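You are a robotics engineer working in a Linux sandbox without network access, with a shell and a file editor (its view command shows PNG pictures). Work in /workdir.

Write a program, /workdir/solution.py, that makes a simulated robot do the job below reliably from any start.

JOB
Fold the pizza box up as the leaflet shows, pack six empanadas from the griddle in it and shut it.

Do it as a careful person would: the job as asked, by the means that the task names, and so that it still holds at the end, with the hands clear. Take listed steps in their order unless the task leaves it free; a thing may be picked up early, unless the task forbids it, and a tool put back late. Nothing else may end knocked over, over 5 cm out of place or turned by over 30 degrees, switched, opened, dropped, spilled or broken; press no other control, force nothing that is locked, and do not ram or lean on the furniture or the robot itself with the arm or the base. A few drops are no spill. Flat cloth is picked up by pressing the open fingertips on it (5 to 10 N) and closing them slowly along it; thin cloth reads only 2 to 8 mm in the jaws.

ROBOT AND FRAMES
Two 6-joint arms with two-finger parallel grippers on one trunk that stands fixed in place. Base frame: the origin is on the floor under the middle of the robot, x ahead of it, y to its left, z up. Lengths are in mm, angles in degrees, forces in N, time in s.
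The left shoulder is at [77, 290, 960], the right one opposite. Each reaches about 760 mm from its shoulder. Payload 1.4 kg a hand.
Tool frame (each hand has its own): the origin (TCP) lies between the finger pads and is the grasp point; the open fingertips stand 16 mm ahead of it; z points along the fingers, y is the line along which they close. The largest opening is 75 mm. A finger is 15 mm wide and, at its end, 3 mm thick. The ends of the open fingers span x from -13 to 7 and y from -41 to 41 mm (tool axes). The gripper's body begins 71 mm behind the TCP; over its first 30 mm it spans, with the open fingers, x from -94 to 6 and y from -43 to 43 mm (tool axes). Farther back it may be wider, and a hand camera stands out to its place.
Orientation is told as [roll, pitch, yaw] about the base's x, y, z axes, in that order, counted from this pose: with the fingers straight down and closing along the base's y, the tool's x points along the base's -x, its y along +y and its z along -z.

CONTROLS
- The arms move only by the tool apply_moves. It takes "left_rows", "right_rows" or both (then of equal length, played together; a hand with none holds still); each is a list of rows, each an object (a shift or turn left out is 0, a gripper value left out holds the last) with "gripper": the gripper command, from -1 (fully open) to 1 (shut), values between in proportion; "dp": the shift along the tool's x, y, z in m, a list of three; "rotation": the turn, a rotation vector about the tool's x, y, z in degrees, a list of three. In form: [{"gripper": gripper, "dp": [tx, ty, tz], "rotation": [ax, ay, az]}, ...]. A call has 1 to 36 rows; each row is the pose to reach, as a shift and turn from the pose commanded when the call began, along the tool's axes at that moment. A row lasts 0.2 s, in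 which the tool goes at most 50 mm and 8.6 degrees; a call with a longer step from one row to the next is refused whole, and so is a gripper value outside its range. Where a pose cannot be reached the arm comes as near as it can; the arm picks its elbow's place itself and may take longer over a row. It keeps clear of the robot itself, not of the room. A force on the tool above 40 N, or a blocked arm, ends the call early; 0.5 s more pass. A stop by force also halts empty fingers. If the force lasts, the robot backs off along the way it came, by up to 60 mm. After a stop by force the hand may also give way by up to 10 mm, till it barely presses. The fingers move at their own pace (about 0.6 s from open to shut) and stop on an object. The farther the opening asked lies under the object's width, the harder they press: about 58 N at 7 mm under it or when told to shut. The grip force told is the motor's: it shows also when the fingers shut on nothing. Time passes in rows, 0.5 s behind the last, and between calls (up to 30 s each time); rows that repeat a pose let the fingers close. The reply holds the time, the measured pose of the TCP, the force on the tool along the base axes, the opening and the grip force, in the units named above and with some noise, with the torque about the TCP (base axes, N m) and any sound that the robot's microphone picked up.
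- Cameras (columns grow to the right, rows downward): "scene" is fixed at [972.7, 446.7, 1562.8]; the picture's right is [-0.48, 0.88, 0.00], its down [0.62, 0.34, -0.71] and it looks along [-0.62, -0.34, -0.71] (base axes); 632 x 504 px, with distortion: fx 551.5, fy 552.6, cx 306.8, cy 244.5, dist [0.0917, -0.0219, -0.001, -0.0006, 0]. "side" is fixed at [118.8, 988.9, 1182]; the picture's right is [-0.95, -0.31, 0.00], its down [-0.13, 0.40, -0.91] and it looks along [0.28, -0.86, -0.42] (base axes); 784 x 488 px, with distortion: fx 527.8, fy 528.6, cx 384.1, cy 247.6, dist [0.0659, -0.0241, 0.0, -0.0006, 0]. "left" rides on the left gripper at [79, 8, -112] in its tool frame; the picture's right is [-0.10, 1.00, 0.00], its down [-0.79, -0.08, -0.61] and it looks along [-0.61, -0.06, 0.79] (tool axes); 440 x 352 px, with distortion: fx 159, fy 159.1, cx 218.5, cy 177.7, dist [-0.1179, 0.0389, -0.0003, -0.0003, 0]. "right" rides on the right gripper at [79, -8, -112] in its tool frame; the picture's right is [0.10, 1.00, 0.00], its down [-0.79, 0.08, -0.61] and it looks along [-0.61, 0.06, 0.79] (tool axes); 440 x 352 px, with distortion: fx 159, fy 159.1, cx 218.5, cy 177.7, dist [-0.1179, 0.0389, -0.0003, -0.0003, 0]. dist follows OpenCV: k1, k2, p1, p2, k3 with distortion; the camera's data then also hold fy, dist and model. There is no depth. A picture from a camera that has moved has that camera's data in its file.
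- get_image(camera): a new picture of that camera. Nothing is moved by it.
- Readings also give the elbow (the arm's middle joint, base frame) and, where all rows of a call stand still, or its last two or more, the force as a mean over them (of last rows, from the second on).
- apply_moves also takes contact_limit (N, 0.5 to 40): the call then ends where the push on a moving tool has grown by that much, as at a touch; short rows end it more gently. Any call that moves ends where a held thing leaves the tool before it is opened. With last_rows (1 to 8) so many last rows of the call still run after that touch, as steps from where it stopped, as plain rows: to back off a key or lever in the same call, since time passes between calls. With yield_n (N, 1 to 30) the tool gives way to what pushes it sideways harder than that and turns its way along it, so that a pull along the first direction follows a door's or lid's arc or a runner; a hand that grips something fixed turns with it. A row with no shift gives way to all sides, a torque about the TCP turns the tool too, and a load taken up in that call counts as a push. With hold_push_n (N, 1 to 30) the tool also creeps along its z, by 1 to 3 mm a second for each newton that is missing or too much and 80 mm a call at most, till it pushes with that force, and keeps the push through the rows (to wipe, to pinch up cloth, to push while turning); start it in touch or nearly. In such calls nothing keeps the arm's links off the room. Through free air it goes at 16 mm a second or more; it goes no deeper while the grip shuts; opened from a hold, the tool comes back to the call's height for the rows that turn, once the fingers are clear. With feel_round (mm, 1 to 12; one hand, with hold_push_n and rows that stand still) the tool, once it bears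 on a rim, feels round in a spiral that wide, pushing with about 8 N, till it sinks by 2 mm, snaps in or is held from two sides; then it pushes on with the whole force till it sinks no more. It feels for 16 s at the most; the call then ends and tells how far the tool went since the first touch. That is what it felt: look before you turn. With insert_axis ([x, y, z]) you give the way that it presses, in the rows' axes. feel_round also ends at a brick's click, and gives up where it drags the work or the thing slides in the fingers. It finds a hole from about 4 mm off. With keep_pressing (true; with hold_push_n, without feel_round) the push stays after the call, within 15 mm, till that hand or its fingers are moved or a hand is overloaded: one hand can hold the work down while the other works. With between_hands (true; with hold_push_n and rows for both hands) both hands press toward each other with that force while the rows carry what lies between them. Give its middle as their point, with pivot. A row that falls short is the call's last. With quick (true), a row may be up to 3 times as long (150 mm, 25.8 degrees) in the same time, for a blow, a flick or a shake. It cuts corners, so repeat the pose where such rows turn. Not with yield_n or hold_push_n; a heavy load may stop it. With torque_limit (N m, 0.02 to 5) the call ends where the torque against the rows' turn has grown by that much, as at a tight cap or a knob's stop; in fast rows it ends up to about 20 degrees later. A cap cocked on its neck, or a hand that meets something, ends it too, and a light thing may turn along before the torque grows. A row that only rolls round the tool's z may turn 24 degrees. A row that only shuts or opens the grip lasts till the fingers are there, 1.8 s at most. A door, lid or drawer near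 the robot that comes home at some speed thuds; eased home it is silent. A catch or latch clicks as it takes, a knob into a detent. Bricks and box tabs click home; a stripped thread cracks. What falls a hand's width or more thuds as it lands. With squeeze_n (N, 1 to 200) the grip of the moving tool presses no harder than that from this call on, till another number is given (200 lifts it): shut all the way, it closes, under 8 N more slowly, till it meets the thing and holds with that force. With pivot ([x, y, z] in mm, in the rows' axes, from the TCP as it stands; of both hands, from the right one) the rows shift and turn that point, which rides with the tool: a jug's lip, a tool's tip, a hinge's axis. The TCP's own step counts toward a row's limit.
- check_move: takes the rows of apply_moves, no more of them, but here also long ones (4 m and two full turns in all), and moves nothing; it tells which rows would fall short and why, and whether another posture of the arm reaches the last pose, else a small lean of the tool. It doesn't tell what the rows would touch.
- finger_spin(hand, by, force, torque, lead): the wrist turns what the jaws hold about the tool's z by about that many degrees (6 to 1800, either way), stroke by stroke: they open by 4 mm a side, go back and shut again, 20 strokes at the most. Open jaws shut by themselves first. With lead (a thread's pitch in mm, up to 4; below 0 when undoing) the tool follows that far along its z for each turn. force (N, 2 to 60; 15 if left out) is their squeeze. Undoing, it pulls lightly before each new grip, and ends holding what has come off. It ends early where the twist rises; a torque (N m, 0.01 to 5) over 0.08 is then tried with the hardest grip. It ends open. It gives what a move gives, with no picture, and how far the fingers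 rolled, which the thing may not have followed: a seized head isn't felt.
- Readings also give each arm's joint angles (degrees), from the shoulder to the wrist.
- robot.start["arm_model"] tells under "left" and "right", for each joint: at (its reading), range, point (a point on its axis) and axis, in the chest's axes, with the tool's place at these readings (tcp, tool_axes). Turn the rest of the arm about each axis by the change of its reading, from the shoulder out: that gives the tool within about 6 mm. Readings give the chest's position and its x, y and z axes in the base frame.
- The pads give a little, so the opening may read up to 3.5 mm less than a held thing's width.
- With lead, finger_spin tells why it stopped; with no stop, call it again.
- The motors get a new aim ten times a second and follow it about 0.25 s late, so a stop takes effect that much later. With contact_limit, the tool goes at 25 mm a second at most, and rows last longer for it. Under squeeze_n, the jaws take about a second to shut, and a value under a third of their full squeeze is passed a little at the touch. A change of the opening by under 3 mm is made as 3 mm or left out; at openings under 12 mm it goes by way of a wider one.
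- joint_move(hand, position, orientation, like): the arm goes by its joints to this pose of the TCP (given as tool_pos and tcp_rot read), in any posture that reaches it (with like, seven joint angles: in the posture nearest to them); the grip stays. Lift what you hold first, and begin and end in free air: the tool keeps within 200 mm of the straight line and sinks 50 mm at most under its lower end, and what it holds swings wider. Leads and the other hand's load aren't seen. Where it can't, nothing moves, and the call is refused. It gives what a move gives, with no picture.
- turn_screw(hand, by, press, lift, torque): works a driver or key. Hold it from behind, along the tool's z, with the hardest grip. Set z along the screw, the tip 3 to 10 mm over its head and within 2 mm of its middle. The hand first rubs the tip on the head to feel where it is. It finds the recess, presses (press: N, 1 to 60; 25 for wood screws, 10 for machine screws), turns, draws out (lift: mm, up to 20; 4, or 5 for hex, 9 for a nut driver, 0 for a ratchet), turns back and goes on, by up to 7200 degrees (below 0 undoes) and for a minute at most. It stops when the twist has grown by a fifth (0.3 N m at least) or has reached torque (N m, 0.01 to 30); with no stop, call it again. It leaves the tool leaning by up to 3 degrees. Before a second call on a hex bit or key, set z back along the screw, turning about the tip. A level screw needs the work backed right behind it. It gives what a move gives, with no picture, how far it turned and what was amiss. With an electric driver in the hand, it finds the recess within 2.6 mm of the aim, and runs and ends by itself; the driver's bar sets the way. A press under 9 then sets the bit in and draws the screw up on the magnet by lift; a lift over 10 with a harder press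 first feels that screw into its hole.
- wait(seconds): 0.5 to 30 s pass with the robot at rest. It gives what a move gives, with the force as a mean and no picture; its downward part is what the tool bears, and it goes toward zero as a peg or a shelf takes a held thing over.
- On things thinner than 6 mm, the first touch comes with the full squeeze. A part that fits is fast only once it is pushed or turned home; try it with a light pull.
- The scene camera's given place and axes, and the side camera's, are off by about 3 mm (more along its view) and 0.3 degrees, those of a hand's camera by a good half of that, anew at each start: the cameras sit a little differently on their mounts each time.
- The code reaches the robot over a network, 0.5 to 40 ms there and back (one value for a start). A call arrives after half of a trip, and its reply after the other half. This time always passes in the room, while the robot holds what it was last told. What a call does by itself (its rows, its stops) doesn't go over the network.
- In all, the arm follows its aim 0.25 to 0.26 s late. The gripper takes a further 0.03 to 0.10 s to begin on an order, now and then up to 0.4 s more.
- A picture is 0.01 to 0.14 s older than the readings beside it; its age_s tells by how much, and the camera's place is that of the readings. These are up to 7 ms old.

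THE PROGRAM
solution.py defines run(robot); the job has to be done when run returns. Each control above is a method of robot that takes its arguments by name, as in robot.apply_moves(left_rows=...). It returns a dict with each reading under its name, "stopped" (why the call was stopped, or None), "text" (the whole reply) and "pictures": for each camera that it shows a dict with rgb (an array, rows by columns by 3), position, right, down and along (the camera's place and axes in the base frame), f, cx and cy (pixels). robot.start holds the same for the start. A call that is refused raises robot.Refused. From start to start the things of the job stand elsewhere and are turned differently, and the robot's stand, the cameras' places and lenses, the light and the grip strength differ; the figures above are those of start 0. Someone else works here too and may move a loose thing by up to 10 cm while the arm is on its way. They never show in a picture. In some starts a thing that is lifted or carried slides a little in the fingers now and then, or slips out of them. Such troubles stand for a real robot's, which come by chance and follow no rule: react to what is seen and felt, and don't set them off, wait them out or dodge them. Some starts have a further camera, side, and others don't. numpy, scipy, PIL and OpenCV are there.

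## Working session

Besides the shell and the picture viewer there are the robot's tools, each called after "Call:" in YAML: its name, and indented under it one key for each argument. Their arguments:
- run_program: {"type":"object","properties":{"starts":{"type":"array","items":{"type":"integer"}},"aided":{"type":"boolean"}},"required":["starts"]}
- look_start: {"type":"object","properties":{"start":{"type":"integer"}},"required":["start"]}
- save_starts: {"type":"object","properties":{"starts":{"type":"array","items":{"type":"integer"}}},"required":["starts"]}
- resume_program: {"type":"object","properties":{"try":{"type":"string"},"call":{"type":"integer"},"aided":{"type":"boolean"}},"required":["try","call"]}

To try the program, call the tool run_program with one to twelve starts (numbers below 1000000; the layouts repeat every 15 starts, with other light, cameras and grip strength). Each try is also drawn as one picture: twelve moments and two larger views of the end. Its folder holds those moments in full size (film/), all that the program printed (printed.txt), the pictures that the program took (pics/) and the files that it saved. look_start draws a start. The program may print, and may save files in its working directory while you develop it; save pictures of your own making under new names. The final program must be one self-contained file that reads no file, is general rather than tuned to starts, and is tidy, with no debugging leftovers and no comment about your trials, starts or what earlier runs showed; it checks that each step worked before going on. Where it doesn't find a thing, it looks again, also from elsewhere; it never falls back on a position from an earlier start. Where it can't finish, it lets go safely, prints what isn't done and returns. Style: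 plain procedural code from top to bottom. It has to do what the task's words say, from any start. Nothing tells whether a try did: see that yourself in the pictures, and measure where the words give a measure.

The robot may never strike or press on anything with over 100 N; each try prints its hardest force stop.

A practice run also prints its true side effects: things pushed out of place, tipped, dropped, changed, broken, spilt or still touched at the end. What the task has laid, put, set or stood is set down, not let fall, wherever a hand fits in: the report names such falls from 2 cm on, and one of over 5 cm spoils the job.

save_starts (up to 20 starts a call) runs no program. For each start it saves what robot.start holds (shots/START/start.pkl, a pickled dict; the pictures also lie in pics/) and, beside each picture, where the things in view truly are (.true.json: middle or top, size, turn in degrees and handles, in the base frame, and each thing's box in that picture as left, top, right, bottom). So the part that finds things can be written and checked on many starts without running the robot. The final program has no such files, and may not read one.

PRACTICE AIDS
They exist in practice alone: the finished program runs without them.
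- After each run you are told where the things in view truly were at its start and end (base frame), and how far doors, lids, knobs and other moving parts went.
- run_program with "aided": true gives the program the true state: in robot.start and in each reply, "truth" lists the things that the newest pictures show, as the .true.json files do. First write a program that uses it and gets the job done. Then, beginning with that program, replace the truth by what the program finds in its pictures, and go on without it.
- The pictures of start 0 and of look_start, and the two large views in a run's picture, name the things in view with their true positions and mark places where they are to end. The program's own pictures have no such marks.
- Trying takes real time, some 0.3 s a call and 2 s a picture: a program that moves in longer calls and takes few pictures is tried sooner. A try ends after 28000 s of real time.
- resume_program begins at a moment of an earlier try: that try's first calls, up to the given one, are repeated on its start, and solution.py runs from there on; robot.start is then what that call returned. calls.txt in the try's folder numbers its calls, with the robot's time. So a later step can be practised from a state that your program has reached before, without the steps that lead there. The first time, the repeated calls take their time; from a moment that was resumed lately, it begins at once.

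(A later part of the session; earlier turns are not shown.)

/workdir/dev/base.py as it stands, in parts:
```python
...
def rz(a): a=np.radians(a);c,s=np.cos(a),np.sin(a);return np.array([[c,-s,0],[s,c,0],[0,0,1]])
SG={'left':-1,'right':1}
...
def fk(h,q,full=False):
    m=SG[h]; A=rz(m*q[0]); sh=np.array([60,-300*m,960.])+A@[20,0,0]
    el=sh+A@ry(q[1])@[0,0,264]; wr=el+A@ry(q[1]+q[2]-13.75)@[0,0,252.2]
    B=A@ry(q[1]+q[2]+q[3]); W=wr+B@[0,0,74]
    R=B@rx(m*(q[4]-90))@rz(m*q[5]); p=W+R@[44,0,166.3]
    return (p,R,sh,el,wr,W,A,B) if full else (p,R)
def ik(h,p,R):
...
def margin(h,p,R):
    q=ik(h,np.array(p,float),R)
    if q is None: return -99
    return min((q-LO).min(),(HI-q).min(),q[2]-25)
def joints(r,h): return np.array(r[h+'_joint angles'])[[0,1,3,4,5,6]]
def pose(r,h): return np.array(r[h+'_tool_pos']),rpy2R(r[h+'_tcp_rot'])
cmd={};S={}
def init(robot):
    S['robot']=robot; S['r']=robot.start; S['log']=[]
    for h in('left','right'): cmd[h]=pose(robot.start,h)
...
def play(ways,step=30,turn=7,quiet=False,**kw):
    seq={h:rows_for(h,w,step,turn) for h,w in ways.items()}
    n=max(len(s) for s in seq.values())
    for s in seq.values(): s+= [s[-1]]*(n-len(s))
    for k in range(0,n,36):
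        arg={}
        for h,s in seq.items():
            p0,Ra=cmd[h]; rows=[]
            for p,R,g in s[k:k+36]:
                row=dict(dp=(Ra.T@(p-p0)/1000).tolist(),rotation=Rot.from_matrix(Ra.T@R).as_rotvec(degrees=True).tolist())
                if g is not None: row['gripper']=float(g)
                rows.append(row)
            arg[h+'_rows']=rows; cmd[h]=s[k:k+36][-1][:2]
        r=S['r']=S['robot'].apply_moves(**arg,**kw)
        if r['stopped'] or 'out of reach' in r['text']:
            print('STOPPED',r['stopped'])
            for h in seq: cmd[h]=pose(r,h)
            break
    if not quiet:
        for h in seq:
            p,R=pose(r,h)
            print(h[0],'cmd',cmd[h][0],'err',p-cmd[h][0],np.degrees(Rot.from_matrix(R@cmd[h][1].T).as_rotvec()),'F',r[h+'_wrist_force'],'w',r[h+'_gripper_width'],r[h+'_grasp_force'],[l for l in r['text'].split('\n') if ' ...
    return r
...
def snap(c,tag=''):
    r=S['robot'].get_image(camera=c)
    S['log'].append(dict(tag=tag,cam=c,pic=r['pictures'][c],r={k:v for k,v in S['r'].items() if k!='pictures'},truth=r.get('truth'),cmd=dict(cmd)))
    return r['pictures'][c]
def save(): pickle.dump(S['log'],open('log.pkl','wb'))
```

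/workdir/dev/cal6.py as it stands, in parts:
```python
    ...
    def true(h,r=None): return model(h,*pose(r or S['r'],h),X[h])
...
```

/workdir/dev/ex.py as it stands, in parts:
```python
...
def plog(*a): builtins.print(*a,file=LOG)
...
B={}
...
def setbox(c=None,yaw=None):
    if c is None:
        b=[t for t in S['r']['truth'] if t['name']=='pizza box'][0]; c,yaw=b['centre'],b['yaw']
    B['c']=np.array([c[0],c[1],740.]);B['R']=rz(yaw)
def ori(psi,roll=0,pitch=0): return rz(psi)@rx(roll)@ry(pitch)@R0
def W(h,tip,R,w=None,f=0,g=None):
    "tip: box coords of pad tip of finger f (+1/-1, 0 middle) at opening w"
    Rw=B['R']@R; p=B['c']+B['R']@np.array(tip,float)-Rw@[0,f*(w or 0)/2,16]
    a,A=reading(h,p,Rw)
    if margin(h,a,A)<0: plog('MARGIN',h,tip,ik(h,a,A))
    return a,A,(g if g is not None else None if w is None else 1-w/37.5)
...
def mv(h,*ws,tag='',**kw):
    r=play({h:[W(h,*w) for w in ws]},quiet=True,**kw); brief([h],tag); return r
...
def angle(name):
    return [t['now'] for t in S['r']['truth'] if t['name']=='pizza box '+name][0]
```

```bash
cd /workdir; python3 - <<'E'
s=open('dev/ex.py').read()
s=s.replace("if margin(h,a,A)<0: plog('MARGIN',h,tip,ik(h,a,A))","if margin(h,a,A)<0: plog('MARGIN',h,np.round(tip),ik(h,a,A)); raise Far()")
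s=s.replace("B={}\n","B={}\nclass Far(Exception): pass\n",1)
open('dev/ex.py','w').write(s)
E
cat > solution.py <<'E'
import sys; sys.path.insert(0,'/workdir/dev')
from ex import *
def trial(h,at,psi,name,z,sq,pitch=0,rolls=(6,12,18,24,32,40),shift=0,r0=-4):
    plog('---',name,z,sq,pitch,shift)
    at=np.array(at,float); d=(rz(psi)@[0,1,0])[:2]
    O=lambda a: ori(psi,a,pitch)
    mv(h,([*at,60],O(0),75,-1),([*at,10],O(r0),75,-1),squeeze_n=sq); snap(h)
    mv(h,([*at,0],O(r0),75,-1),([*at,z],O(r0),75,-1),step=8)
    a2=at-d*shift
    mv(h,([*a2,z],O(r0),70,-1,0.0))
    w=S['r'][h+'_gripper_width']
    for a in rolls:
        mv(h,([*a2,z],O(a),w,-1,0.),turn=8,tag=a)
        if a>=18 and angle(name)<2: break
    snap(h)
    mv(h,([*at,z/2],O(a),75,-1),tag='open')
    mv(h,([*at,70],O(a),75,-1)); setbox()
    return angle(name)>4
def run(robot):
    init(robot); setbox([408,156],8.3); h='left'
    for z,sq,pitch in((-25,8,-25),(-25,5,-25),(-35,12,-35)):
        try:
            if trial(h,(122,89),0,'right back ear',z,sq,pitch): break
        except Far: pass
    for z,sq,pitch in((-25,8,0),(-25,5,10),(-25,8,-15)):
        try:
            if trial(h,(-122,89),0,'left back ear',z,sq,pitch): break
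        except Far: pass
    save()
E
```

```text
(no output)
```

Call:
run_program:
  starts: [6]
  aided: true

```text
start 6: the program ran to its end; ended at 43 s after 43 calls; force stops 0; side effects: none; picture: runs/016_start6/film.png
truly, at the start (base frame, mm): pizza box middle [408.0, 156.0, 741.0], turned 8.0 degrees; empanada middle [358.0, -203.0, 757.0], turned -6.0 degrees; pizza box inside top [408.0, 158.0, 743.0], turned 8.0 degrees; empanada middle [460.0, -205.0, 757.0], turned 5.0 degrees; empanada middle [359.0, -125.0, 757.0], turned 3.0 degrees; empanada middle [563.0, -207.0, 757.0], turned -3.0 degrees; empanada middle [462.0, -127.0, 757.0], turned -4.0 degrees; empanada middle [565.0, -129.0, 757.0], turned 4.0 degrees; pizza box left side middle [283.0, 138.0, 741.0], turned to 0.0 degrees (shut 90.0, open 0.0); pizza box left front ear middle [301.0, 12.0, 741.0], turned to -0.0 degrees (shut 90.0, open 0.0); pizza box front wall middle [427.0, 30.0, 741.0], turned to -0.0 degrees (shut 90.0, open 0.0); pizza box wall top middle [431.0, 2.0, 741.0], turned to -0.0 degrees (shut 90.0, open 0.0); pizza box inner wall middle [435.0, -27.0, 741.0], turned to 0.0 degrees (shut 90.0, open 0.0); pizza box left back ear middle [265.0, 263.0, 741.0], turned to 0.0 degrees (shut 90.0, open 0.0); pizza box back wall middle [390.0, 282.0, 741.0], turned to -0.0 degrees (shut 90.0, open 0.0); griddle middle [461.0, -168.0, 745.0], turned -91.0 degrees
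truly, at the end (base frame, mm): pizza box middle [428.0, 144.0, 742.0], turned 11.0 degrees; empanada middle [358.0, -203.0, 757.0], turned -6.0 degrees; pizza box inside top [427.0, 145.0, 743.0], turned 11.0 degrees; empanada middle [460.0, -205.0, 757.0], turned 5.0 degrees; empanada middle [359.0, -125.0, 757.0], turned 3.0 degrees; empanada middle [563.0, -207.0, 757.0], turned -3.0 degrees; empanada middle [462.0, -127.0, 757.0], turned -4.0 degrees; empanada middle [565.0, -129.0, 757.0], turned 4.0 degrees; pizza box left back ear middle [279.0, 244.0, 742.0], turned to 0.0 degrees (shut 90.0, open 0.0); pizza box left side middle [303.0, 119.0, 742.0], turned to 0.0 degrees (shut 90.0, open 0.0); pizza box back wall middle [403.0, 269.0, 742.0], turned to 0.0 degrees (shut 90.0, open 0.0); pizza box left lid wing middle [264.0, 369.0, 742.0], turned to -0.0 degrees (shut 90.0, open 0.0); pizza box lid middle [380.0, 388.0, 742.0], turned to -0.0 degrees (shut 90.0, open 0.0); pizza box left front ear middle [327.0, -6.0, 742.0], turned to 0.0 degrees (shut 90.0, open 0.0); pizza box right back ear middle [528.0, 291.0, 750.0], turned to 16.3 degrees (shut 90.0, open 0.0); pizza box lid flap middle [358.0, 504.0, 742.0], turned to 0.0 degrees (shut 90.0, open 0.0)
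truly, parts that move: pizza box left side turns from 90 (shut) to 0 (open) degrees: 0 at the start, 0 to 0 on the way, 0 at the end; pizza box left front ear turns from 90 (shut) to 0 (open) degrees: -0 at the start, -0 to -0 on the way, 0 at the end; pizza box front wall turns from 90 (shut) to 0 (open) degrees: -0 at the start, -0 to -0 on the way, -0 at the end; pizza box wall top turns from 90 (shut) to 0 (open) degrees: -0 at the start, -0 to -0 on the way, -0 at the end; pizza box inner wall turns from 90 (shut) to 0 (open) degrees: 0 at the start, 0 to 0 on the way, 0 at the end; pizza box left back ear turns from 90 (shut) to 0 (open) degrees: 0 at the start, 0 to 0 on the way, 0 at the end; pizza box back wall turns from 90 (shut) to 0 (open) degrees: -0 at the start, -0 to -0 on the way, 0 at the end; pizza box right back ear turns from 90 (shut) to 0 (open) degrees: 0 at the start, 0 to 43.3 on the way, 16.3 at the end
```

```bash
cd /workdir; cat runs/016*/log.txt
```

```text
--- right back ear -25 8 -25 0
: l [122  87  15][122 162  10] lag[ 0 -2  5] F[2 0 2] w75/0.0 box=408,156,741/8/0
: l [123  89   5][123 163   1] lag[ 1  0 31] F[-11   0  17] w75/0.1 
: l [125  97   4][125 158   1] lag[ 3  3 30] F[-10   1  16] w61/3.1 box=410,158,742/9/0
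6: l [141  92   4][140 146   9] lag[18  0 27] F[-9  4 11] w54/5.8 box=425,152,742/8/0 RBE=8
12: l [141  92   5][140 144  16] lag[18 -1 28] F[-6  3 10] w54/5.4 box=426,152,742/8/0 RBE=14
18: l [141  91   4][140 142  21] lag[18 -1 27] F[-9  4  9] w54/5.9 box=426,151,742/8/0 RBE=21
24: l [141  91   5][140 140  27] lag[18 -2 27] F[-7  5  6] w54/5.2 box=427,151,742/8/0 RBE=27
32: l [141  91   5][140 136  34] lag[18 -1 27] F[-5  3  8] w54/4.9 box=428,150,741/9/0 RBE=35
40: l [141  90   4][139 131  40] lag[18 -2 26] F[-4  4  7] w54/5.4 box=430,149,741/10/0 RBE=43
open: l [140  91   5][136 147  54] lag[16  1 17] F[ 5 -2  3] w75/0.3 box=428,148,742/10/0 RBE=16
: l [120  91  70][120 148 119] lag[-2  2  0] F[-2  2 -3] w75/0.1 box=427,148,742/10/0
--- left back ear -25 8 0 0
: l [-121   89   11][-121  164    6] lag[1 0 1] F[ 1 -1  2] w75/0.1 
: l [-122   90    3][-122  165   -1] lag[ 1  1 29] F[-2  0 32] w75/0.1 
: l [-121  103    2][-121  163    1] lag[ 2  8 30] F[ 1  0 32] w60/6.4 box=427,147,742/10/0
6: l [-120  104    2][-120  144    7] lag[ 2  5 27] F[ 0  4 24] w41/0.0 box=427,148,742/10/0
12: l [-120  104    2][-120  140   10] lag[ 2  3 25] F[-1  3 23] w37/0.0 
18: l [-120  105    1][-119  140   14] lag[ 3  4 23] F[-2  1 19] w37/0.0 
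open: l [-120  104    2][-118  173   30] lag[ 3 13 17] F[ 0  0 11] w74/0.1 
: l [-122   94   69][-121  165   93] lag[ 0  5 -1] F[-1  1 -2] w75/0.1 box=427,147,742/10/0
--- left back ear -25 5 10 0
: l [-121   89    9][-121  164    5] lag[1 0 0] F[ 1 -1  3] w75/0.1 
: l [-120   89    6][-120  164    2] lag[ 3  0 32] F[ 3 -4 25] w75/0.1 
: l [-121  104    3][-121  162    2] lag[ 1  8 30] F[ 5  1 24] w57/4.2 box=428,147,742/10/0
6: l [-120  106    2][-120  147    7] lag[ 2  9 27] F[ 4  4 21] w42/0.1 box=427,147,742/10/0
12: l [-121  106    2][-120  143   11] lag[ 2  7 26] F[ 1  4 17] w38/0.1 
18: l [-120  106    2][-119  142   15] lag[ 2  7 25] F[ 5  1 14] w38/0.1 
open: l [-121  105    3][-119  174   31] lag[ 3 14 18] F[3 1 9] w75/0.1 
: l [-124   91   68][-124  162   92] lag[-2  2 -2] F[ 0 -1 -3] w75/0.0 box=428,144,742/11/0
--- left back ear -25 8 -15 0
STOPPED None
: l [-119   89   18][-119  163   14] lag[0 0 0] F[ 1 -2  2] w75/0.1  left hand out of reach, approached as far as the arm can: row 7 (row 7: the arm would meet the robot's body; short by 6.0 mm and 0.0 degrees)
STOPPED None
: l [-119   88   18][-119  163   13] lag[0 0 0] F[-1 -1  2] w75/0.1  left hand out of reach, approached as far as the arm can: row 1 (row 1: the arm would meet the robot's body; short by 7.0 mm and 0.0 degrees)
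STOPPED None
: l [-120   97   16][-120  154   13] lag[0 0 0] F[ 5 -1 -2] w57/0.0  left hand out of reach, approached as far as the arm can: row 1 (row 1: the arm would meet the robot's body; short by 22.0 mm and 0.0 degrees)
STOPPED None
6: l [-120  104   16][-120  149   13] lag[0 0 0] F[-2  2  1] w45/0.0  left hand out of reach, approached as far as the arm can: row 1 (row 1: the arm would meet the robot's body; short by 19.0 mm and 5.0 degrees)
STOPPED None
12: l [-120  106   16][-120  145   13] lag[0 0 0] F[ 2 -1  0] w39/0.1  left hand out of reach, approached as far as the arm can: row 1 (row 1: the arm would meet the robot's body; short by 15.0 mm and 8.0 degrees)
STOPPED None
18: l [-120  106   16][-120  145   14] lag[0 0 0] F[1 2 2] w39/0.1  left hand out of reach, approached as far as the arm can: row 1 (row 1: the arm would meet the robot's body; short by 11.0 mm and 7.0 degrees)
STOPPED None
open: l [-120   88   17][-120  163   12] lag[0 0 0] F[0 0 2] w75/0.1  left hand out of reach, approached as far as the arm can: row 1 (row 1: the arm would meet the robot's body; short by 3.0 mm and 5.0 degrees)
: l [-125   92   68][-125  163   91] lag[-3  3 -2] F[-2  3 -1] w75/0.1 
```

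```bash
cd /workdir; cat > solution.py <<'E'
import sys; sys.path.insert(0,'/workdir/dev')
from ex import *
def trial(h,edge,psi,name,z,sq,pitch=0,walk=None,rolls=(2,6,10,14,18,24,32,40)):
    plog('---',name,z,sq,pitch,walk)
    e=np.array(edge,float); d=(rz(psi)@[0,1,0])[:2]
    O=lambda a,p=pitch: ori(psi,a,p)
    zt=-(6*abs(np.sin(np.radians(pitch))))*0
    mv(h,([*(e+8*d),60],O(-8),75,1),([*(e+8*d),12],O(-8),75,1),squeeze_n=sq); snap(h)
    mv(h,([*(e+8*d),-4],O(-8),75,1),([*(e-10*d),-4],O(-8),75,1),step=5)
    p,R=true(h); o=((p+R@[0,37.5,16]-B['c'])@B['R'])[:2]; at=o-75*d
    mv(h,([*at,z],O(-3),75,-1),step=8)
    mv(h,([*at,z],O(-3),74,-1,0.0))
    w=S['r'][h+'_gripper_width']; best=0; p=pitch
    for a in rolls:
        mv(h,([*at,z],O(a,p),w,-1,0.),turn=8,tag=a)
        best=max(best,angle(name))
        if walk is not None and best>5 and p!=walk:
            p=walk; mv(h,([*at,z],O(a,p),w,-1,0.),turn=8,tag='walk')
        if S['r'][h+'_gripper_width']<50: break
    mv(h,([*at,z/2],O(a,p),75,-1),([*at,70],O(a,p),75,-1),tag='open'); setbox()
    return angle(name)>4
def run(robot):
    init(robot); setbox([408,156],8.3); h='left'
    for z,sq,pitch,walk in((-35,14,0,None),(-35,14,30,None),(-35,14,-40,None),(-35,14,-25,25)):
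        try:
            if trial(h,(141,280),-90,'right lid wing',z,sq,pitch,walk): break
        except Far: mv(h,([60,280,80],ori(-90),75)); setbox()
    save()
E
```

```text
(no output)
```

Call:
run_program:
  starts: [6]
  aided: true

```text
start 6: the program ran to its end; ended at 19 s after 10 calls; force stops 0; side effects: none; picture: runs/017_start6/film.png
truly, at the start (base frame, mm): pizza box middle [408.0, 156.0, 741.0], turned 8.0 degrees; empanada middle [358.0, -203.0, 757.0], turned -6.0 degrees; pizza box inside top [408.0, 158.0, 743.0], turned 8.0 degrees; empanada middle [460.0, -205.0, 757.0], turned 5.0 degrees; empanada middle [359.0, -125.0, 757.0], turned 3.0 degrees; empanada middle [563.0, -207.0, 757.0], turned -3.0 degrees; empanada middle [462.0, -127.0, 757.0], turned -4.0 degrees; empanada middle [565.0, -129.0, 757.0], turned 4.0 degrees; pizza box left side middle [283.0, 138.0, 741.0], turned to 0.0 degrees (shut 90.0, open 0.0); pizza box left front ear middle [301.0, 12.0, 741.0], turned to -0.0 degrees (shut 90.0, open 0.0); pizza box front wall middle [427.0, 30.0, 741.0], turned to -0.0 degrees (shut 90.0, open 0.0); pizza box wall top middle [431.0, 2.0, 741.0], turned to -0.0 degrees (shut 90.0, open 0.0); pizza box inner wall middle [435.0, -27.0, 741.0], turned to 0.0 degrees (shut 90.0, open 0.0); pizza box left back ear middle [265.0, 263.0, 741.0], turned to 0.0 degrees (shut 90.0, open 0.0); pizza box back wall middle [390.0, 282.0, 741.0], turned to -0.0 degrees (shut 90.0, open 0.0); griddle middle [461.0, -168.0, 745.0], turned -91.0 degrees
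truly, at the end (base frame, mm): pizza box middle [411.0, 158.0, 741.0], turned 8.0 degrees; empanada middle [358.0, -203.0, 757.0], turned -6.0 degrees; pizza box inside top [411.0, 160.0, 743.0], turned 8.0 degrees; empanada middle [460.0, -205.0, 757.0], turned 5.0 degrees; empanada middle [359.0, -125.0, 757.0], turned 3.0 degrees; empanada middle [563.0, -207.0, 757.0], turned -3.0 degrees; empanada middle [462.0, -127.0, 757.0], turned -4.0 degrees; empanada middle [565.0, -129.0, 757.0], turned 4.0 degrees; pizza box right lid wing middle [493.0, 424.0, 743.0], turned to 4.1 degrees (shut 90.0, open 0.0); pizza box lid middle [378.0, 405.0, 741.0], turned to -0.0 degrees (shut 90.0, open 0.0); pizza box lid flap middle [362.0, 522.0, 742.0], turned to 0.1 degrees (shut 90.0, open 0.0); pizza box right back ear middle [520.0, 301.0, 742.0], turned to 0.0 degrees (shut 90.0, open 0.0); pizza box back wall middle [394.0, 284.0, 741.0], turned to 0.0 degrees (shut 90.0, open 0.0); pizza box left lid wing middle [261.0, 393.0, 742.0], turned to 0.0 degrees (shut 90.0, open 0.0); pizza box left back ear middle [268.0, 267.0, 742.0], turned to 0.0 degrees (shut 90.0, open 0.0); griddle middle [461.0, -168.0, 745.0], turned -91.0 degrees
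truly, parts that move: pizza box left side turns from 90 (shut) to 0 (open) degrees: 0 at the start, 0 to 0 on the way, 0 at the end; pizza box left front ear turns from 90 (shut) to 0 (open) degrees: -0 at the start, -0 to -0 on the way, -0 at the end; pizza box front wall turns from 90 (shut) to 0 (open) degrees: -0 at the start, -0 to -0 on the way, -0 at the end; pizza box wall top turns from 90 (shut) to 0 (open) degrees: -0 at the start, -0 to -0 on the way, -0 at the end; pizza box inner wall turns from 90 (shut) to 0 (open) degrees: 0 at the start, 0 to 0 on the way, 0 at the end; pizza box left back ear turns from 90 (shut) to 0 (open) degrees: 0 at the start, 0 to 0 on the way, 0 at the end; pizza box back wall turns from 90 (shut) to 0 (open) degrees: -0 at the start, -0 to -0 on the way, 0 at the end; pizza box right lid wing turns from 90 (shut) to 0 (open) degrees: 0 at the start, 0 to 20.5 on the way, 4.1 at the end
```

```bash
cd /workdir; cat runs/017*/log.txt
```

```text
--- right lid wing -35 14 0 None
: l [ 77 279  28][151 279  18] lag[ 2 -1  6] F[1 0 2] w75/0.0 box=408,156,741/8/0
: l [ 68 280   7][143 279  -1] lag[11 -1  2] F[ 6 -1  0] w75/0.1 
: l [ 70 278   2][144 278  -2] lag[ 2 -1 37] F[-2 -2 15] w74/0.1 
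: l [ 82 279   0][141 279  -2] lag[ 7  0 36] F[ 1 -1 14] w59/9.1 box=409,157,742/8/0
2: l [ 82 279   1][140 279   5] lag[13 -1 37] F[ 4 -3 16] w58/14.6 RW=9
6: l [ 82 279   1][140 279   9] lag[13 -1 37] F[ 3 -2 15] w58/13.3 RW=15
10: l [ 82 279   1][138 279  13] lag[13 -1 36] F[ 1 -3 16] w58/10.2 RW=20
14: l [ 86 280   1][129 280  13] lag[11  0 35] F[-3 -4 18] w44/0.1 box=411,158,742/8/0 RW=4
open: l [ 68 280  68][141 280  86] lag[ 0  1 -2] F[ 0 -1 -3] w75/0.0 box=411,158,741/8/0
```

```bash
cd /workdir; python3 - <<'E'
s=open('solution.py').read()
i=s.index('def run(robot)')
s=s[:i]+'''def run(robot):
    init(robot); setbox([408,156],8.3); h='left'
    for edge,psi,name,z,sq,pitch,walk in(((141,280),-90,'right lid wing',-40,16,30,None),((153.3,60),-90,'right side',-40,16,-25,20),((0,390.3),0,'lid flap',-40,16,-30,None),((-141,280),90,'left lid wing',-40,16,0,30)):
        try: trial(h,edge,psi,name,z,sq,pitch,walk)
        except Far:
            p,R=cmd[h]; go(h,[p[0],p[1],860],R,-1,quiet=True); setbox()
    save()
'''
open('solution.py','w').write(s)
E
```

```text
(no output)
```

Call:
run_program:
  starts: [6]
  aided: true

```text
start 6: the program ran to its end; ended at 57 s after 32 calls; force stops 8, the hardest at 63 N; side effects: none; picture: runs/018_start6/film.png
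truly, at the start (base frame, mm): pizza box middle [408.0, 156.0, 741.0], turned 8.0 degrees; empanada middle [358.0, -203.0, 757.0], turned -6.0 degrees; pizza box inside top [408.0, 158.0, 743.0], turned 8.0 degrees; empanada middle [460.0, -205.0, 757.0], turned 5.0 degrees; empanada middle [359.0, -125.0, 757.0], turned 3.0 degrees; empanada middle [563.0, -207.0, 757.0], turned -3.0 degrees; empanada middle [462.0, -127.0, 757.0], turned -4.0 degrees; empanada middle [565.0, -129.0, 757.0], turned 4.0 degrees; pizza box left side middle [283.0, 138.0, 741.0], turned to 0.0 degrees (shut 90.0, open 0.0); pizza box left front ear middle [301.0, 12.0, 741.0], turned to -0.0 degrees (shut 90.0, open 0.0); pizza box front wall middle [427.0, 30.0, 741.0], turned to -0.0 degrees (shut 90.0, open 0.0); pizza box wall top middle [431.0, 2.0, 741.0], turned to -0.0 degrees (shut 90.0, open 0.0); pizza box inner wall middle [435.0, -27.0, 741.0], turned to 0.0 degrees (shut 90.0, open 0.0); pizza box left back ear middle [265.0, 263.0, 741.0], turned to 0.0 degrees (shut 90.0, open 0.0); pizza box back wall middle [390.0, 282.0, 741.0], turned to -0.0 degrees (shut 90.0, open 0.0); griddle middle [461.0, -168.0, 745.0], turned -91.0 degrees
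truly, at the end (base frame, mm): pizza box middle [419.0, 155.0, 742.0], turned 9.0 degrees; empanada middle [358.0, -203.0, 757.0], turned -6.0 degrees; pizza box inside top [419.0, 157.0, 743.0], turned 9.0 degrees; empanada middle [460.0, -205.0, 757.0], turned 5.0 degrees; empanada middle [359.0, -125.0, 757.0], turned 3.0 degrees; empanada middle [563.0, -207.0, 757.0], turned -3.0 degrees; empanada middle [462.0, -127.0, 757.0], turned -4.0 degrees; empanada middle [565.0, -129.0, 757.0], turned 4.0 degrees; pizza box left lid wing middle [263.0, 386.0, 742.0], turned to 0.2 degrees (shut 90.0, open 0.0); pizza box lid middle [379.0, 401.0, 741.0], turned to 0.0 degrees (shut 90.0, open 0.0); pizza box lid flap middle [360.0, 517.0, 742.0], turned to 0.9 degrees (shut 90.0, open 0.0); pizza box left back ear middle [273.0, 260.0, 742.0], turned to 0.0 degrees (shut 90.0, open 0.0); pizza box back wall middle [399.0, 281.0, 742.0], turned to -0.0 degrees (shut 90.0, open 0.0); pizza box right lid wing middle [494.0, 424.0, 742.0], turned to 0.1 degrees (shut 90.0, open 0.0); pizza box right back ear middle [524.0, 301.0, 742.0], turned to 0.0 degrees (shut 90.0, open 0.0); griddle middle [461.0, -168.0, 745.0], turned -91.0 degrees
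truly, parts that move: pizza box left side turns from 90 (shut) to 0 (open) degrees: 0 at the start, 0 to 0 on the way, 0 at the end; pizza box left front ear turns from 90 (shut) to 0 (open) degrees: -0 at the start, -0 to -0 on the way, -0 at the end; pizza box front wall turns from 90 (shut) to 0 (open) degrees: -0 at the start, -0 to -0 on the way, 0 at the end; pizza box wall top turns from 90 (shut) to 0 (open) degrees: -0 at the start, -0 to -0 on the way, -0 at the end; pizza box inner wall turns from 90 (shut) to 0 (open) degrees: 0 at the start, 0 to 0 on the way, 0 at the end; pizza box left back ear turns from 90 (shut) to 0 (open) degrees: 0 at the start, 0 to 0 on the way, 0 at the end; pizza box back wall turns from 90 (shut) to 0 (open) degrees: -0 at the start, -0 to -0 on the way, -0 at the end; pizza box right lid wing turns from 90 (shut) to 0 (open) degrees: 0 at the start, 0 to 10.4 on the way, 0.1 at the end
```

```bash
cd /workdir; cat runs/018*/log.txt
```

```text
--- right lid wing -40 16 30 None
: l [ 77 278  27][151 278  17] lag[ 2 -2  5] F[-3  0  2] w75/0.0 box=408,156,741/8/0
: l [ 69 279   9][144 279   3] lag[12 -1  4] F[ 7 -2  0] w75/0.1 
: l [ 71 278   4][145 278   0] lag[ 2 -2 44] F[-12  -4  16] w74/0.1 
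: l [103 283   3][142 281   2] lag[17  2 43] F[ 3 -4 10] w39/9.4 box=410,159,742/8/0 RW=1
2: l [101 283   4][140 281   9] lag[31  1 44] F[ 7 -5  9] w39/8.8 RW=10
open: l [ 71 281  69][146 280  72] lag[ 2  2 -1] F[ 1 -1 -2] w75/0.1 box=404,155,742/11/0 RW=0
--- right side -40 16 -25 20
: l [88 62 27][163  62  17] lag[1 2 5] F[ 9  0 -2] w75/0.0 
: l [86 61  9][160  62   2] lag[16  1  4] F[5 0 2] w75/0.6 
: l [88 61  5][162  62   1] lag[ 3  0 45] F[-8  3 18] w74/0.0 
: l [106  60   4][155  61   1] lag[ 8 -1 44] F[-3  2 18] w49/12.0 box=409,155,741/11/0
2: l [105  60   4][153  61   7] lag[19 -1 44] F[ 2  4 18] w49/12.6 RS=7
walk: l [107  60   2][144  59   6] lag[15 -3 43] F[-7  4 12] w37/0.1 RS=0
open: l [86 65 68][161  64  71] lag[ 1  2 -2] F[-1  1 -1] w75/0.0 box=405,155,742/11/0
--- lid flap -40 16 -30 None
: l [  1 326  25][  1 401  15] lag[1 2 3] F[-2 -3  3] w75/0.0 
: l [  4 323  10][  2 398   3] lag[ 3 16  5] F[-1  3  4] w75/0.0 
STOPPED stopped in row 6 (left hand): the force on the tool passed its limit at 51 N (the readings are from after the stop); the commanded pose is now the measured one
: l [  3 325   8][  1 400   3] lag[0 0 0] F[0 0 3] w75/0.0  stops so far: 1, the hardest at 51 N stopped in row 6 (left hand): the force on the tool passed its limit at 51 N (the readings are from after the stop); the commanded pose is now the measured one
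STOPPED stopped in row 2 (left hand): the force on the tool passed its limit at 58 N (the readings are from after the stop); the commanded pose is now the measured one
: l [  4 332   6][  1 399   2] lag[0 0 0] F[2 1 3] w67/0.0 box=405,156,742/11/0 stops so far: 2, the hardest at 58 N stopped in row 2 (left hand): the force on the tool passed its limit at 58 N (the readings are from after the stop); the commanded pose is now the measured one
STOPPED stopped in row 2 (left hand): the force on the tool passed its limit at 40 N (the readings are from after the stop); the commanded pose is now the measured one
2: l [ 14 336   6][ 13 393   4] lag[0 0 0] F[ 2  1 -2] w58/0.3 box=410,158,741/11/0 stops so far: 3, the hardest at 58 N stopped in row 2 (left hand): the force on the tool passed its limit at 40 N (the readings are from after the stop); the commanded pose is now the measured one
STOPPED stopped in row 2 (left hand): the force on the tool passed its limit at 40 N (the readings are from after the stop); the commanded pose is now the measured one
6: l [ 21 339   6][ 21 389   8] lag[0 0 0] F[0 0 0] w50/0.1 box=414,160,742/10/0 lid flap=1 stops so far: 4, the hardest at 58 N stopped in row 2 (left hand): the force on the tool passed its limit at 40 N (the readings are from after the stop); the commanded pose is now the measured one
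open: l [  0 321  64][ -1 395  72] lag[-2 -2 -5] F[-3 -1 -3] w75/0.0 box=415,157,742/10/0 stops so far: 4, the hardest at 58 N
--- left lid wing -40 16 0 30
: l [-77 279  24][-151  278   15] lag[-2 -1  2] F[0 0 2] w75/0.1  stops so far: 4, the hardest at 58 N
: l [-62 280   5][-136  280   -4] lag[-5  0 -1] F[-3 -1 -2] w75/0.0 box=416,156,742/10/0 stops so far: 4, the hardest at 58 N
STOPPED stopped in row 6 (left hand): the force on the tool passed its limit at 50 N (the readings are from after the stop); the commanded pose is now the measured one
: l [-62 280   2][-136  279   -4] lag[0 0 0] F[1 1 4] w75/0.0 box=417,156,742/10/0 LW=1 stops so far: 5, the hardest at 58 N stopped in row 6 (left hand): the force on the tool passed its limit at 50 N (the readings are from after the stop); the commanded pose is now the measured one
STOPPED stopped in row 2 (left hand): the force on the tool passed its limit at 63 N (the readings are from after the stop); the commanded pose is now the measured one
: l [-66 277   3][-136  277   -3] lag[0 0 0] F[-2  2  6] w70/0.1 box=418,156,742/10/0 stops so far: 6, the hardest at 63 N stopped in row 2 (left hand): the force on the tool passed its limit at 63 N (the readings are from after the stop); the commanded pose is now the measured one
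STOPPED stopped in row 2 (left hand): the force on the tool passed its limit at 50 N (the readings are from after the stop); the commanded pose is now the measured one
2: l [-70 273   2][-135  274    2] lag[0 0 0] F[3 1 2] w65/0.0 box=419,156,742/9/0 LW=0 stops so far: 7, the hardest at 63 N stopped in row 2 (left hand): the force on the tool passed its limit at 50 N (the readings are from after the stop); the commanded pose is now the measured one
STOPPED stopped in row 2 (left hand): the force on the tool passed its limit at 42 N (the readings are from after the stop); the commanded pose is now the measured one
6: l [-71 271   3][-125  272    7] lag[0 0 0] F[3 1 3] w55/0.0 box=420,155,742/9/0 stops so far: 8, the hardest at 63 N stopped in row 2 (left hand): the force on the tool passed its limit at 42 N (the readings are from after the stop); the commanded pose is now the measured one
10: l [-73 272  -1][-110  272    4] lag[ 4 -7 35] F[-5  3 33] w37/0.2 box=419,155,742/9/0 stops so far: 8, the hardest at 63 N
open: l [-63 279  65][-137  279   77] lag[-2 -1 -5] F[ 0  0 -2] w75/0.1  stops so far: 8, the hardest at 63 N
```

```bash
cd /workdir
cd dev; cat > kfit.py <<'E'
from base import *
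import glob
def jac(h,q):
    p,R,sh,el,wr,W,A,Bm=fk(h,q,True); m=SG[h]
    ax=[(np.array([60,-300*m,960.]),m*np.array([0,0,1.])),(sh,A[:,1]),(el,A[:,1]),(wr,A[:,1]),(W,m*Bm[:,0]),(W,m*R[:,2])]
    return np.array([np.r_[np.cross(a,(p-o)/1000),a] for o,a in ax]).T
if __name__=='__main__':
    D=[]
    for f in sorted(glob.glob('../runs/*/log.pkl')):
        if any(k in f for k in('009','010','014','015')): continue
        for l in pickle.load(open(f,'rb')):
            h=l['cam']
            if h not in SG: continue
            r=l['r']; q=ik(h,*pose(r,h)); qc=ik(h,*l['cmd'][h])
            tau=jac(h,q).T@np.r_[r[h+'_wrist_force'],r[h+'_torque']]
            D.append(np.r_[np.radians(qc-q),tau,q-joints(r,h)])
    D=np.array(D); np.set_printoptions(precision=2)
    print(len(D),'ik-reading',D[:,12:].mean(0),D[:,12:].std(0))
    for j in range(6):
        x,y=D[:,j],D[:,6+j]; k=np.polyfit(x,y,1); print(j,k,'res',np.std(y-np.polyval(k,x)).round(2),'range deg',np.degrees([x.min(),x.max()]),'tau',np.percentile(y,[5,25,75,95]))
E
python3 kfit.py
```

```text
98 ik-reading [-0.    0.02 -0.02  0.01  0.   -0.  ] [0.04 0.05 0.08 0.07 0.04 0.05]
0 [-8.07 -0.  ] res 0.55 range deg [-6.6   2.43] tau [-0.68 -0.26  0.18  0.78]
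1 [-21.38  -0.25] res 1.65 range deg [-0.6  11.47] tau [-4.62 -0.76  0.33  1.03]
2 [-21.91  -0.11] res 1.2 range deg [-8.12  2.47] tau [-2.44 -0.85  0.89  1.57]
3 [-2.46  0.19] res 0.79 range deg [-13.64   7.89] tau [-0.92 -0.38  0.75  1.25]
4 [-3.82  0.01] res 0.21 range deg [-7.02  3.69] tau [-0.32 -0.1   0.1   0.47]
5 [-1.86  0.01] res 0.15 range deg [-6.25  1.78] tau [-0.23 -0.08  0.11  0.25]
```

```bash
cd /workdir; python3 - <<'E'
s=open('dev/base.py').read()
s=s.replace("""            for h in seq: cmd[h]=pose(r,h)
            break
""","""            for h in seq: cmd[h]=pose(r,h)
            break
    S.setdefault('all',[]).append((dict(cmd),{k:v for k,v in r.items() if k not in('pictures',)}))
""")
s=s.replace("def save(): pickle.dump(S['log'],open('log.pkl','wb'))","def save(): pickle.dump(S['log'],open('log.pkl','wb')); pickle.dump(S.get('all'),open('all.pkl','wb'))")
open('dev/base.py','w').write(s)
E
cat > solution.py <<'E'
import sys; sys.path.insert(0,'/workdir/dev')
from ex import *
def run(robot):
    init(robot); setbox([408,156],8.3); h='left'
    for at,zs in(((60,20),(-10,-20,-30,-40,-50,-30,-10)),((-50,260),(-5,-10,-15,-20,-10))):
        at=np.array(at,float); O=lambda a,p=0,y=0: ori(-90+y,a,p)
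        mv(h,([*at,60],O(0),75),([*at,10],O(0),75)); snap(h)
        for z in zs: mv(h,([*at,z],O(0),75),step=6)
        z=zs[3]
        mv(h,([*at,z],O(0),75),step=6)
        for d in((-10,0),(-20,0),(0,0),(10,0),(20,0),(0,0),(0,15),(0,-15),(0,0)): mv(h,([*(at+d),z],O(0),75),step=6,tag=d)
        for a in((3,),(6,),(9,),(0,),(-3,),(-6,),(-9,),(0,),(0,6),(0,-6),(0,0,8),(0,0,-8)): mv(h,([*at,z],O(*a),75),step=6,tag=a)
        mv(h,([*at,60],O(0),75))
    save()
E
```

```text
(no output)
```

Call:
run_program:
  starts: [6]
  aided: true

```text
start 6: the program ran to its end; ended at 65 s after 62 calls; force stops 0; side effects: none; picture: runs/019_start6/film.png
truly, at the start (base frame, mm): pizza box middle [408.0, 156.0, 741.0], turned 8.0 degrees; empanada middle [358.0, -203.0, 757.0], turned -6.0 degrees; pizza box inside top [408.0, 158.0, 743.0], turned 8.0 degrees; empanada middle [460.0, -205.0, 757.0], turned 5.0 degrees; empanada middle [359.0, -125.0, 757.0], turned 3.0 degrees; empanada middle [563.0, -207.0, 757.0], turned -3.0 degrees; empanada middle [462.0, -127.0, 757.0], turned -4.0 degrees; empanada middle [565.0, -129.0, 757.0], turned 4.0 degrees; pizza box left side middle [283.0, 138.0, 741.0], turned to 0.0 degrees (shut 90.0, open 0.0); pizza box left front ear middle [301.0, 12.0, 741.0], turned to -0.0 degrees (shut 90.0, open 0.0); pizza box front wall middle [427.0, 30.0, 741.0], turned to -0.0 degrees (shut 90.0, open 0.0); pizza box wall top middle [431.0, 2.0, 741.0], turned to -0.0 degrees (shut 90.0, open 0.0); pizza box inner wall middle [435.0, -27.0, 741.0], turned to 0.0 degrees (shut 90.0, open 0.0); pizza box left back ear middle [265.0, 263.0, 741.0], turned to 0.0 degrees (shut 90.0, open 0.0); pizza box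 back wall middle [390.0, 282.0, 741.0], turned to -0.0 degrees (shut 90.0, open 0.0); griddle middle [461.0, -168.0, 745.0], turned -91.0 degrees
truly, at the end (base frame, mm): pizza box middle [413.0, 158.0, 742.0], turned 8.0 degrees; empanada middle [358.0, -203.0, 757.0], turned -6.0 degrees; pizza box inside top [413.0, 159.0, 743.0], turned 8.0 degrees; empanada middle [460.0, -205.0, 757.0], turned 5.0 degrees; empanada middle [359.0, -125.0, 757.0], turned 3.0 degrees; empanada middle [563.0, -207.0, 757.0], turned -3.0 degrees; empanada middle [462.0, -127.0, 757.0], turned -4.0 degrees; empanada middle [565.0, -129.0, 757.0], turned 4.0 degrees; pizza box lid middle [376.0, 404.0, 741.0], turned to 0.0 degrees (shut 90.0, open 0.0); pizza box left lid wing middle [260.0, 391.0, 742.0], turned to 0.2 degrees (shut 90.0, open 0.0); pizza box lid flap middle [359.0, 521.0, 742.0], turned to 0.1 degrees (shut 90.0, open 0.0); pizza box back wall middle [394.0, 284.0, 742.0], turned to -0.0 degrees (shut 90.0, open 0.0); pizza box left back ear middle [269.0, 265.0, 742.0], turned to 0.0 degrees (shut 90.0, open 0.0); pizza box right lid wing middle [492.0, 425.0, 742.0], turned to 0.0 degrees (shut 90.0, open 0.0); pizza box right back ear middle [520.0, 302.0, 742.0], turned to 0.0 degrees (shut 90.0, open 0.0); pizza box left side middle [287.0, 139.0, 742.0], turned to 0.0 degrees (shut 90.0, open 0.0)
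truly, parts that move: pizza box left side turns from 90 (shut) to 0 (open) degrees: 0 at the start, 0 to 0 on the way, 0 at the end; pizza box left front ear turns from 90 (shut) to 0 (open) degrees: -0 at the start, -0 to -0 on the way, -0 at the end; pizza box front wall turns from 90 (shut) to 0 (open) degrees: -0 at the start, -0 to -0 on the way, 0 at the end; pizza box wall top turns from 90 (shut) to 0 (open) degrees: -0 at the start, -0 to -0 on the way, -0 at the end; pizza box inner wall turns from 90 (shut) to 0 (open) degrees: 0 at the start, 0 to 0 on the way, -0 at the end; pizza box left back ear turns from 90 (shut) to 0 (open) degrees: 0 at the start, 0 to 0 on the way, 0 at the end; pizza box back wall turns from 90 (shut) to 0 (open) degrees: -0 at the start, -0 to -0 on the way, -0 at the end; pizza box right side turns from 90 (shut) to 0 (open) degrees: 0 at the start, 0 to 0 on the way, 0 at the end
```

```bash
cd /workdir; head -32 runs/019*/log.txt; cd dev; cat > k2.py <<'E'
from kfit import *
import sys
D=[]
for c,r in pickle.load(open(sys.argv[1]+'/all.pkl','rb')):
    h='left'; q=ik(h,*pose(r,h)); qc=ik(h,*c[h])
    D.append(np.r_[np.radians(qc-q),-jac(h,q).T@np.r_[r[h+'_wrist_force'],r[h+'_torque']]])
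D=np.array(D); np.set_printoptions(precision=2)
for j in range(6):
    x,y=D[:,j],D[:,6+j]; k=np.polyfit(x,y,1); print(j,k,'res',np.std(y-np.polyval(k,x)).round(2),'range deg',np.degrees([x.min(),x.max()]))
print(np.c_[np.degrees(D[:31,:6]),D[:31,6:]])
E
python3 k2.py ../runs/019*
```

```text
: l [24 18 15][99 17 16] lag[ 1 -3  6] F[-2  1  2] w75/0.0 box=408,156,741/8/0
: l [23 19  1][98 19  2] lag[ 0 -1 12] F[-2  1  6] w75/0.1 
: l [23 19  1][98 19  2] lag[ 1 -1 22] F[-3  1  9] w75/0.0 
: l [23 19  1][98 18  1] lag[ 1 -1 31] F[-7  2 13] w75/0.0 
: l [23 18  1][98 18  1] lag[ 0 -2 41] F[-7  3 17] w75/0.1 
: l [23 18  1][98 18  1] lag[ 0 -2 51] F[-4  2 20] w75/0.0 
: l [23 18  1][98 18  2] lag[ 0 -2 32] F[ 3 -3 13] w75/0.1 
: l [23 18  2][98 18  3] lag[ 1 -2 12] F[ 6 -5  4] w75/0.3 
: l [23 18  1][98 18  1] lag[ 1 -2 41] F[-4  1 17] w75/0.0 
(-10, 0): l [22 18  1][97 17  3] lag[ 9 -2 42] F[ 2 -2 18] w75/0.0 
(-20, 0): l [21 16  1][96 16  6] lag[18 -4 43] F[ 2 -2 17] w75/0.1 
(0, 0): l [23 18  1][98 18  2] lag[ 0 -2 41] F[-5  0 16] w75/0.0 
(10, 0): l [24 18  2][99 18  0] lag[-8 -2 42] F[-10   1  17] w74/0.0 box=409,156,741/8/0
(20, 0): l [29 18  3][103  18   1] lag[-13  -2  42] F[-9  1 16] w74/0.0 box=413,156,741/9/0
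(0, 0): l [28 18  1][103  18   2] lag[ 6 -2 42] F[ 2 -2 18] w75/0.1 
(0, 15): l [28 20  1][103  20   3] lag[  6 -15  42] F[ 0 -4 19] w75/0.1 
(0, -15): l [26 15  1][101  15   2] lag[ 4 10 42] F[-4  4 15] w75/0.1 
(0, 0): l [28 18  1][103  18   3] lag[ 5 -2 42] F[ 2 -4 17] w75/0.1 
(3,): l [28 18  1][103  18   6] lag[ 5 -2 44] F[ 2 -1 18] w75/0.0 
(6,): l [28 18  1][103  18  10] lag[ 5 -2 45] F[ 1 -3 20] w75/0.0 
(9,): l [28 18  1][102  18  14] lag[ 5 -2 48] F[-1 -2 22] w75/0.1 
(0,): l [28 18  1][103  17   3] lag[ 5 -2 42] F[-6  3 18] w75/0.1 
(-3,): l [28 18  2][103  17   0] lag[ 5 -3 41] F[-11   3  16] w75/0.0 
(-6,): l [29 17  5][103  17   0] lag[ 5 -3 43] F[-9  2 15] w75/0.0 
(-9,): l [29 17  9][103  17   1] lag[ 6 -3 45] F[-8  1 15] w75/0.1 
(0,): l [29 17  1][104  18   2] lag[ 6 -3 42] F[ 4 -3 16] w75/0.1 
(0, 6): l [28 17  1][103  16   3] lag[ 5 -3 42] F[-4  3 16] w75/0.1 
(0, -6): l [28 17  2][103  17   3] lag[ 6 -3 42] F[ 2 -3 18] w75/0.1 
(0, 0, 8): l [28 15  1][103  25   2] lag[ 5  0 42] F[-6  5 16] w75/0.0 
(0, 0, -8): l [30 18  1][104   9   3] lag[ 7 -6 42] F[ 2 -4 19] w75/0.0 
: l [21 20 57][96 20 56] lag[-1  0 -3] F[-3  2 -2] w75/0.0 box=413,156,742/9/0
: l [-87 258  11][-12 258  12] lag[ 0 -2  2] F[-3  0  3] w75/0.1 
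0 [67.52 -0.05] res 0.38 range deg [-1.73  0.61]
1 [75.42 -0.11] res 0.97 range deg [-0.4   5.91]
2 [104.78  -0.52] res 0.76 range deg [-0.54  2.82]
3 [ 5.31 -0.61] res 0.81 range deg [-8.79  0.38]
4 [ 8.58 -0.05] res 0.19 range deg [-3.38  1.07]
5 [ 6.33 -0.07] res 0.13 range deg [-2.91  0.85]
[[-0.22  0.5   0.49 -0.64  0.01  0.    0.08  0.3  -0.5  -0.69 -0.08 -0.1 ]
 [-0.14  1.44  0.23 -1.37 -0.07 -0.02 -0.06  2.08  0.43 -0.8  -0.06 -0.1 ]
 [-0.12  2.64  0.45 -2.79 -0.07  0.   -0.31  2.71  0.35 -1.18 -0.03 -0.15]
 [-0.14  3.88  0.54 -4.12 -0.07 -0.02 -0.28  3.57 -0.29 -2.35 -0.07 -0.28]
 [-0.22  5.14  0.62 -5.51 -0.15 -0.1   0.08  4.97  0.23 -2.66 -0.27 -0.26]
 [-0.34  5.91  1.45 -7.63 -0.43 -0.24 -0.15  6.74  1.73 -2.22 -0.3  -0.15]
 [-0.35  3.58  1.11 -4.73 -0.44 -0.25 -0.75  5.56  3.55  0.2  -0.05  0.12]
 [-0.31  1.26  0.69 -1.85 -0.41 -0.2  -0.74  2.88  3.25  1.47  0.13  0.17]
 [-0.29  4.7   1.34 -6.17 -0.4  -0.19 -0.32  5.48  1.24 -1.94 -0.15 -0.18]
 [ 0.02  4.45  2.33 -5.63 -0.79  0.25 -0.54  7.39  4.09 -0.34 -0.18  0.12]
 [ 0.09  4.66  2.49 -4.23 -1.71  0.49 -0.24  6.71  3.65 -0.35 -0.29  0.08]
 [-0.64  4.87  0.98 -5.86 -1.15 -0.45 -0.58  5.32  1.23 -1.86 -0.01 -0.26]
 [-1.05  4.71  0.89 -7.29 -0.87 -0.94 -1.45  5.7   0.64 -2.15 -0.21 -0.36]
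 [-1.3   4.78  0.63 -8.   -0.84 -1.24 -1.19  5.48  0.74 -2.07 -0.24 -0.39]
 [-0.32  4.19  2.41 -6.24 -1.14 -0.31 -0.34  7.23  3.93 -0.35 -0.18  0.06]
 [-1.19  4.59  2.37 -5.09  0.44 -1.23 -1.36  7.58  4.   -0.46  0.16 -0.16]
 [ 0.61  4.72  0.94 -6.24 -1.88  0.85  0.89  4.65  0.54 -2.21 -0.59 -0.05]
 [-0.51  4.5   1.84 -5.71 -1.64 -0.5  -1.17  6.88  3.87 -0.24  0.04 -0.04]
 [-0.15  4.75  2.19 -6.54 -0.75 -0.16 -0.11  7.31  3.85 -0.44 -0.29  0.09]
 [-0.14  5.33  1.81 -6.58 -0.77 -0.06 -1.13  7.75  4.17 -0.35 -0.02  0.14]
 [-0.46  5.43  2.33 -7.69 -1.47 -0.14 -0.97  8.2   3.98 -0.66 -0.26  0.1 ]
 [-0.51  4.77  1.31 -5.2  -1.44 -0.19  0.18  5.43  0.66 -2.43 -0.25 -0.24]
 [-0.69  4.79  0.84 -4.38 -1.93 -0.4  -0.84  4.96 -0.08 -2.46 -0.35 -0.41]
 [-0.96  4.75  1.08 -4.57 -2.61 -0.96 -0.87  5.02  0.47 -2.15 -0.37 -0.38]
 [-0.91  5.26  0.49 -4.03 -2.53 -1.06 -1.17  5.51  1.08 -1.92 -0.27 -0.37]
 [-0.35  4.08  2.68 -6.32 -1.17 -0.64 -0.37  6.91  4.27  0.13 -0.14  0.19]
 [-0.41  4.77  1.19 -4.88 -1.05 -0.05  0.38  5.1   0.94 -2.09 -0.43 -0.16]
 [-0.54  4.79  1.85 -5.74 -1.39 -0.33 -0.75  7.25  4.1  -0.17 -0.    0.02]
 [-0.09  4.71  1.38 -5.47 -1.06  0.63  0.7   4.78  0.07 -2.72 -0.4  -0.08]
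 [-0.26  4.21  2.82 -5.97 -0.08 -1.32 -0.91  7.88  4.59 -0.02 -0.17 -0.11]
 [-0.14 -0.4  -0.15  0.15 -0.13  0.16  0.34 -1.09 -1.44 -0.74 -0.01 -0.07]]
```

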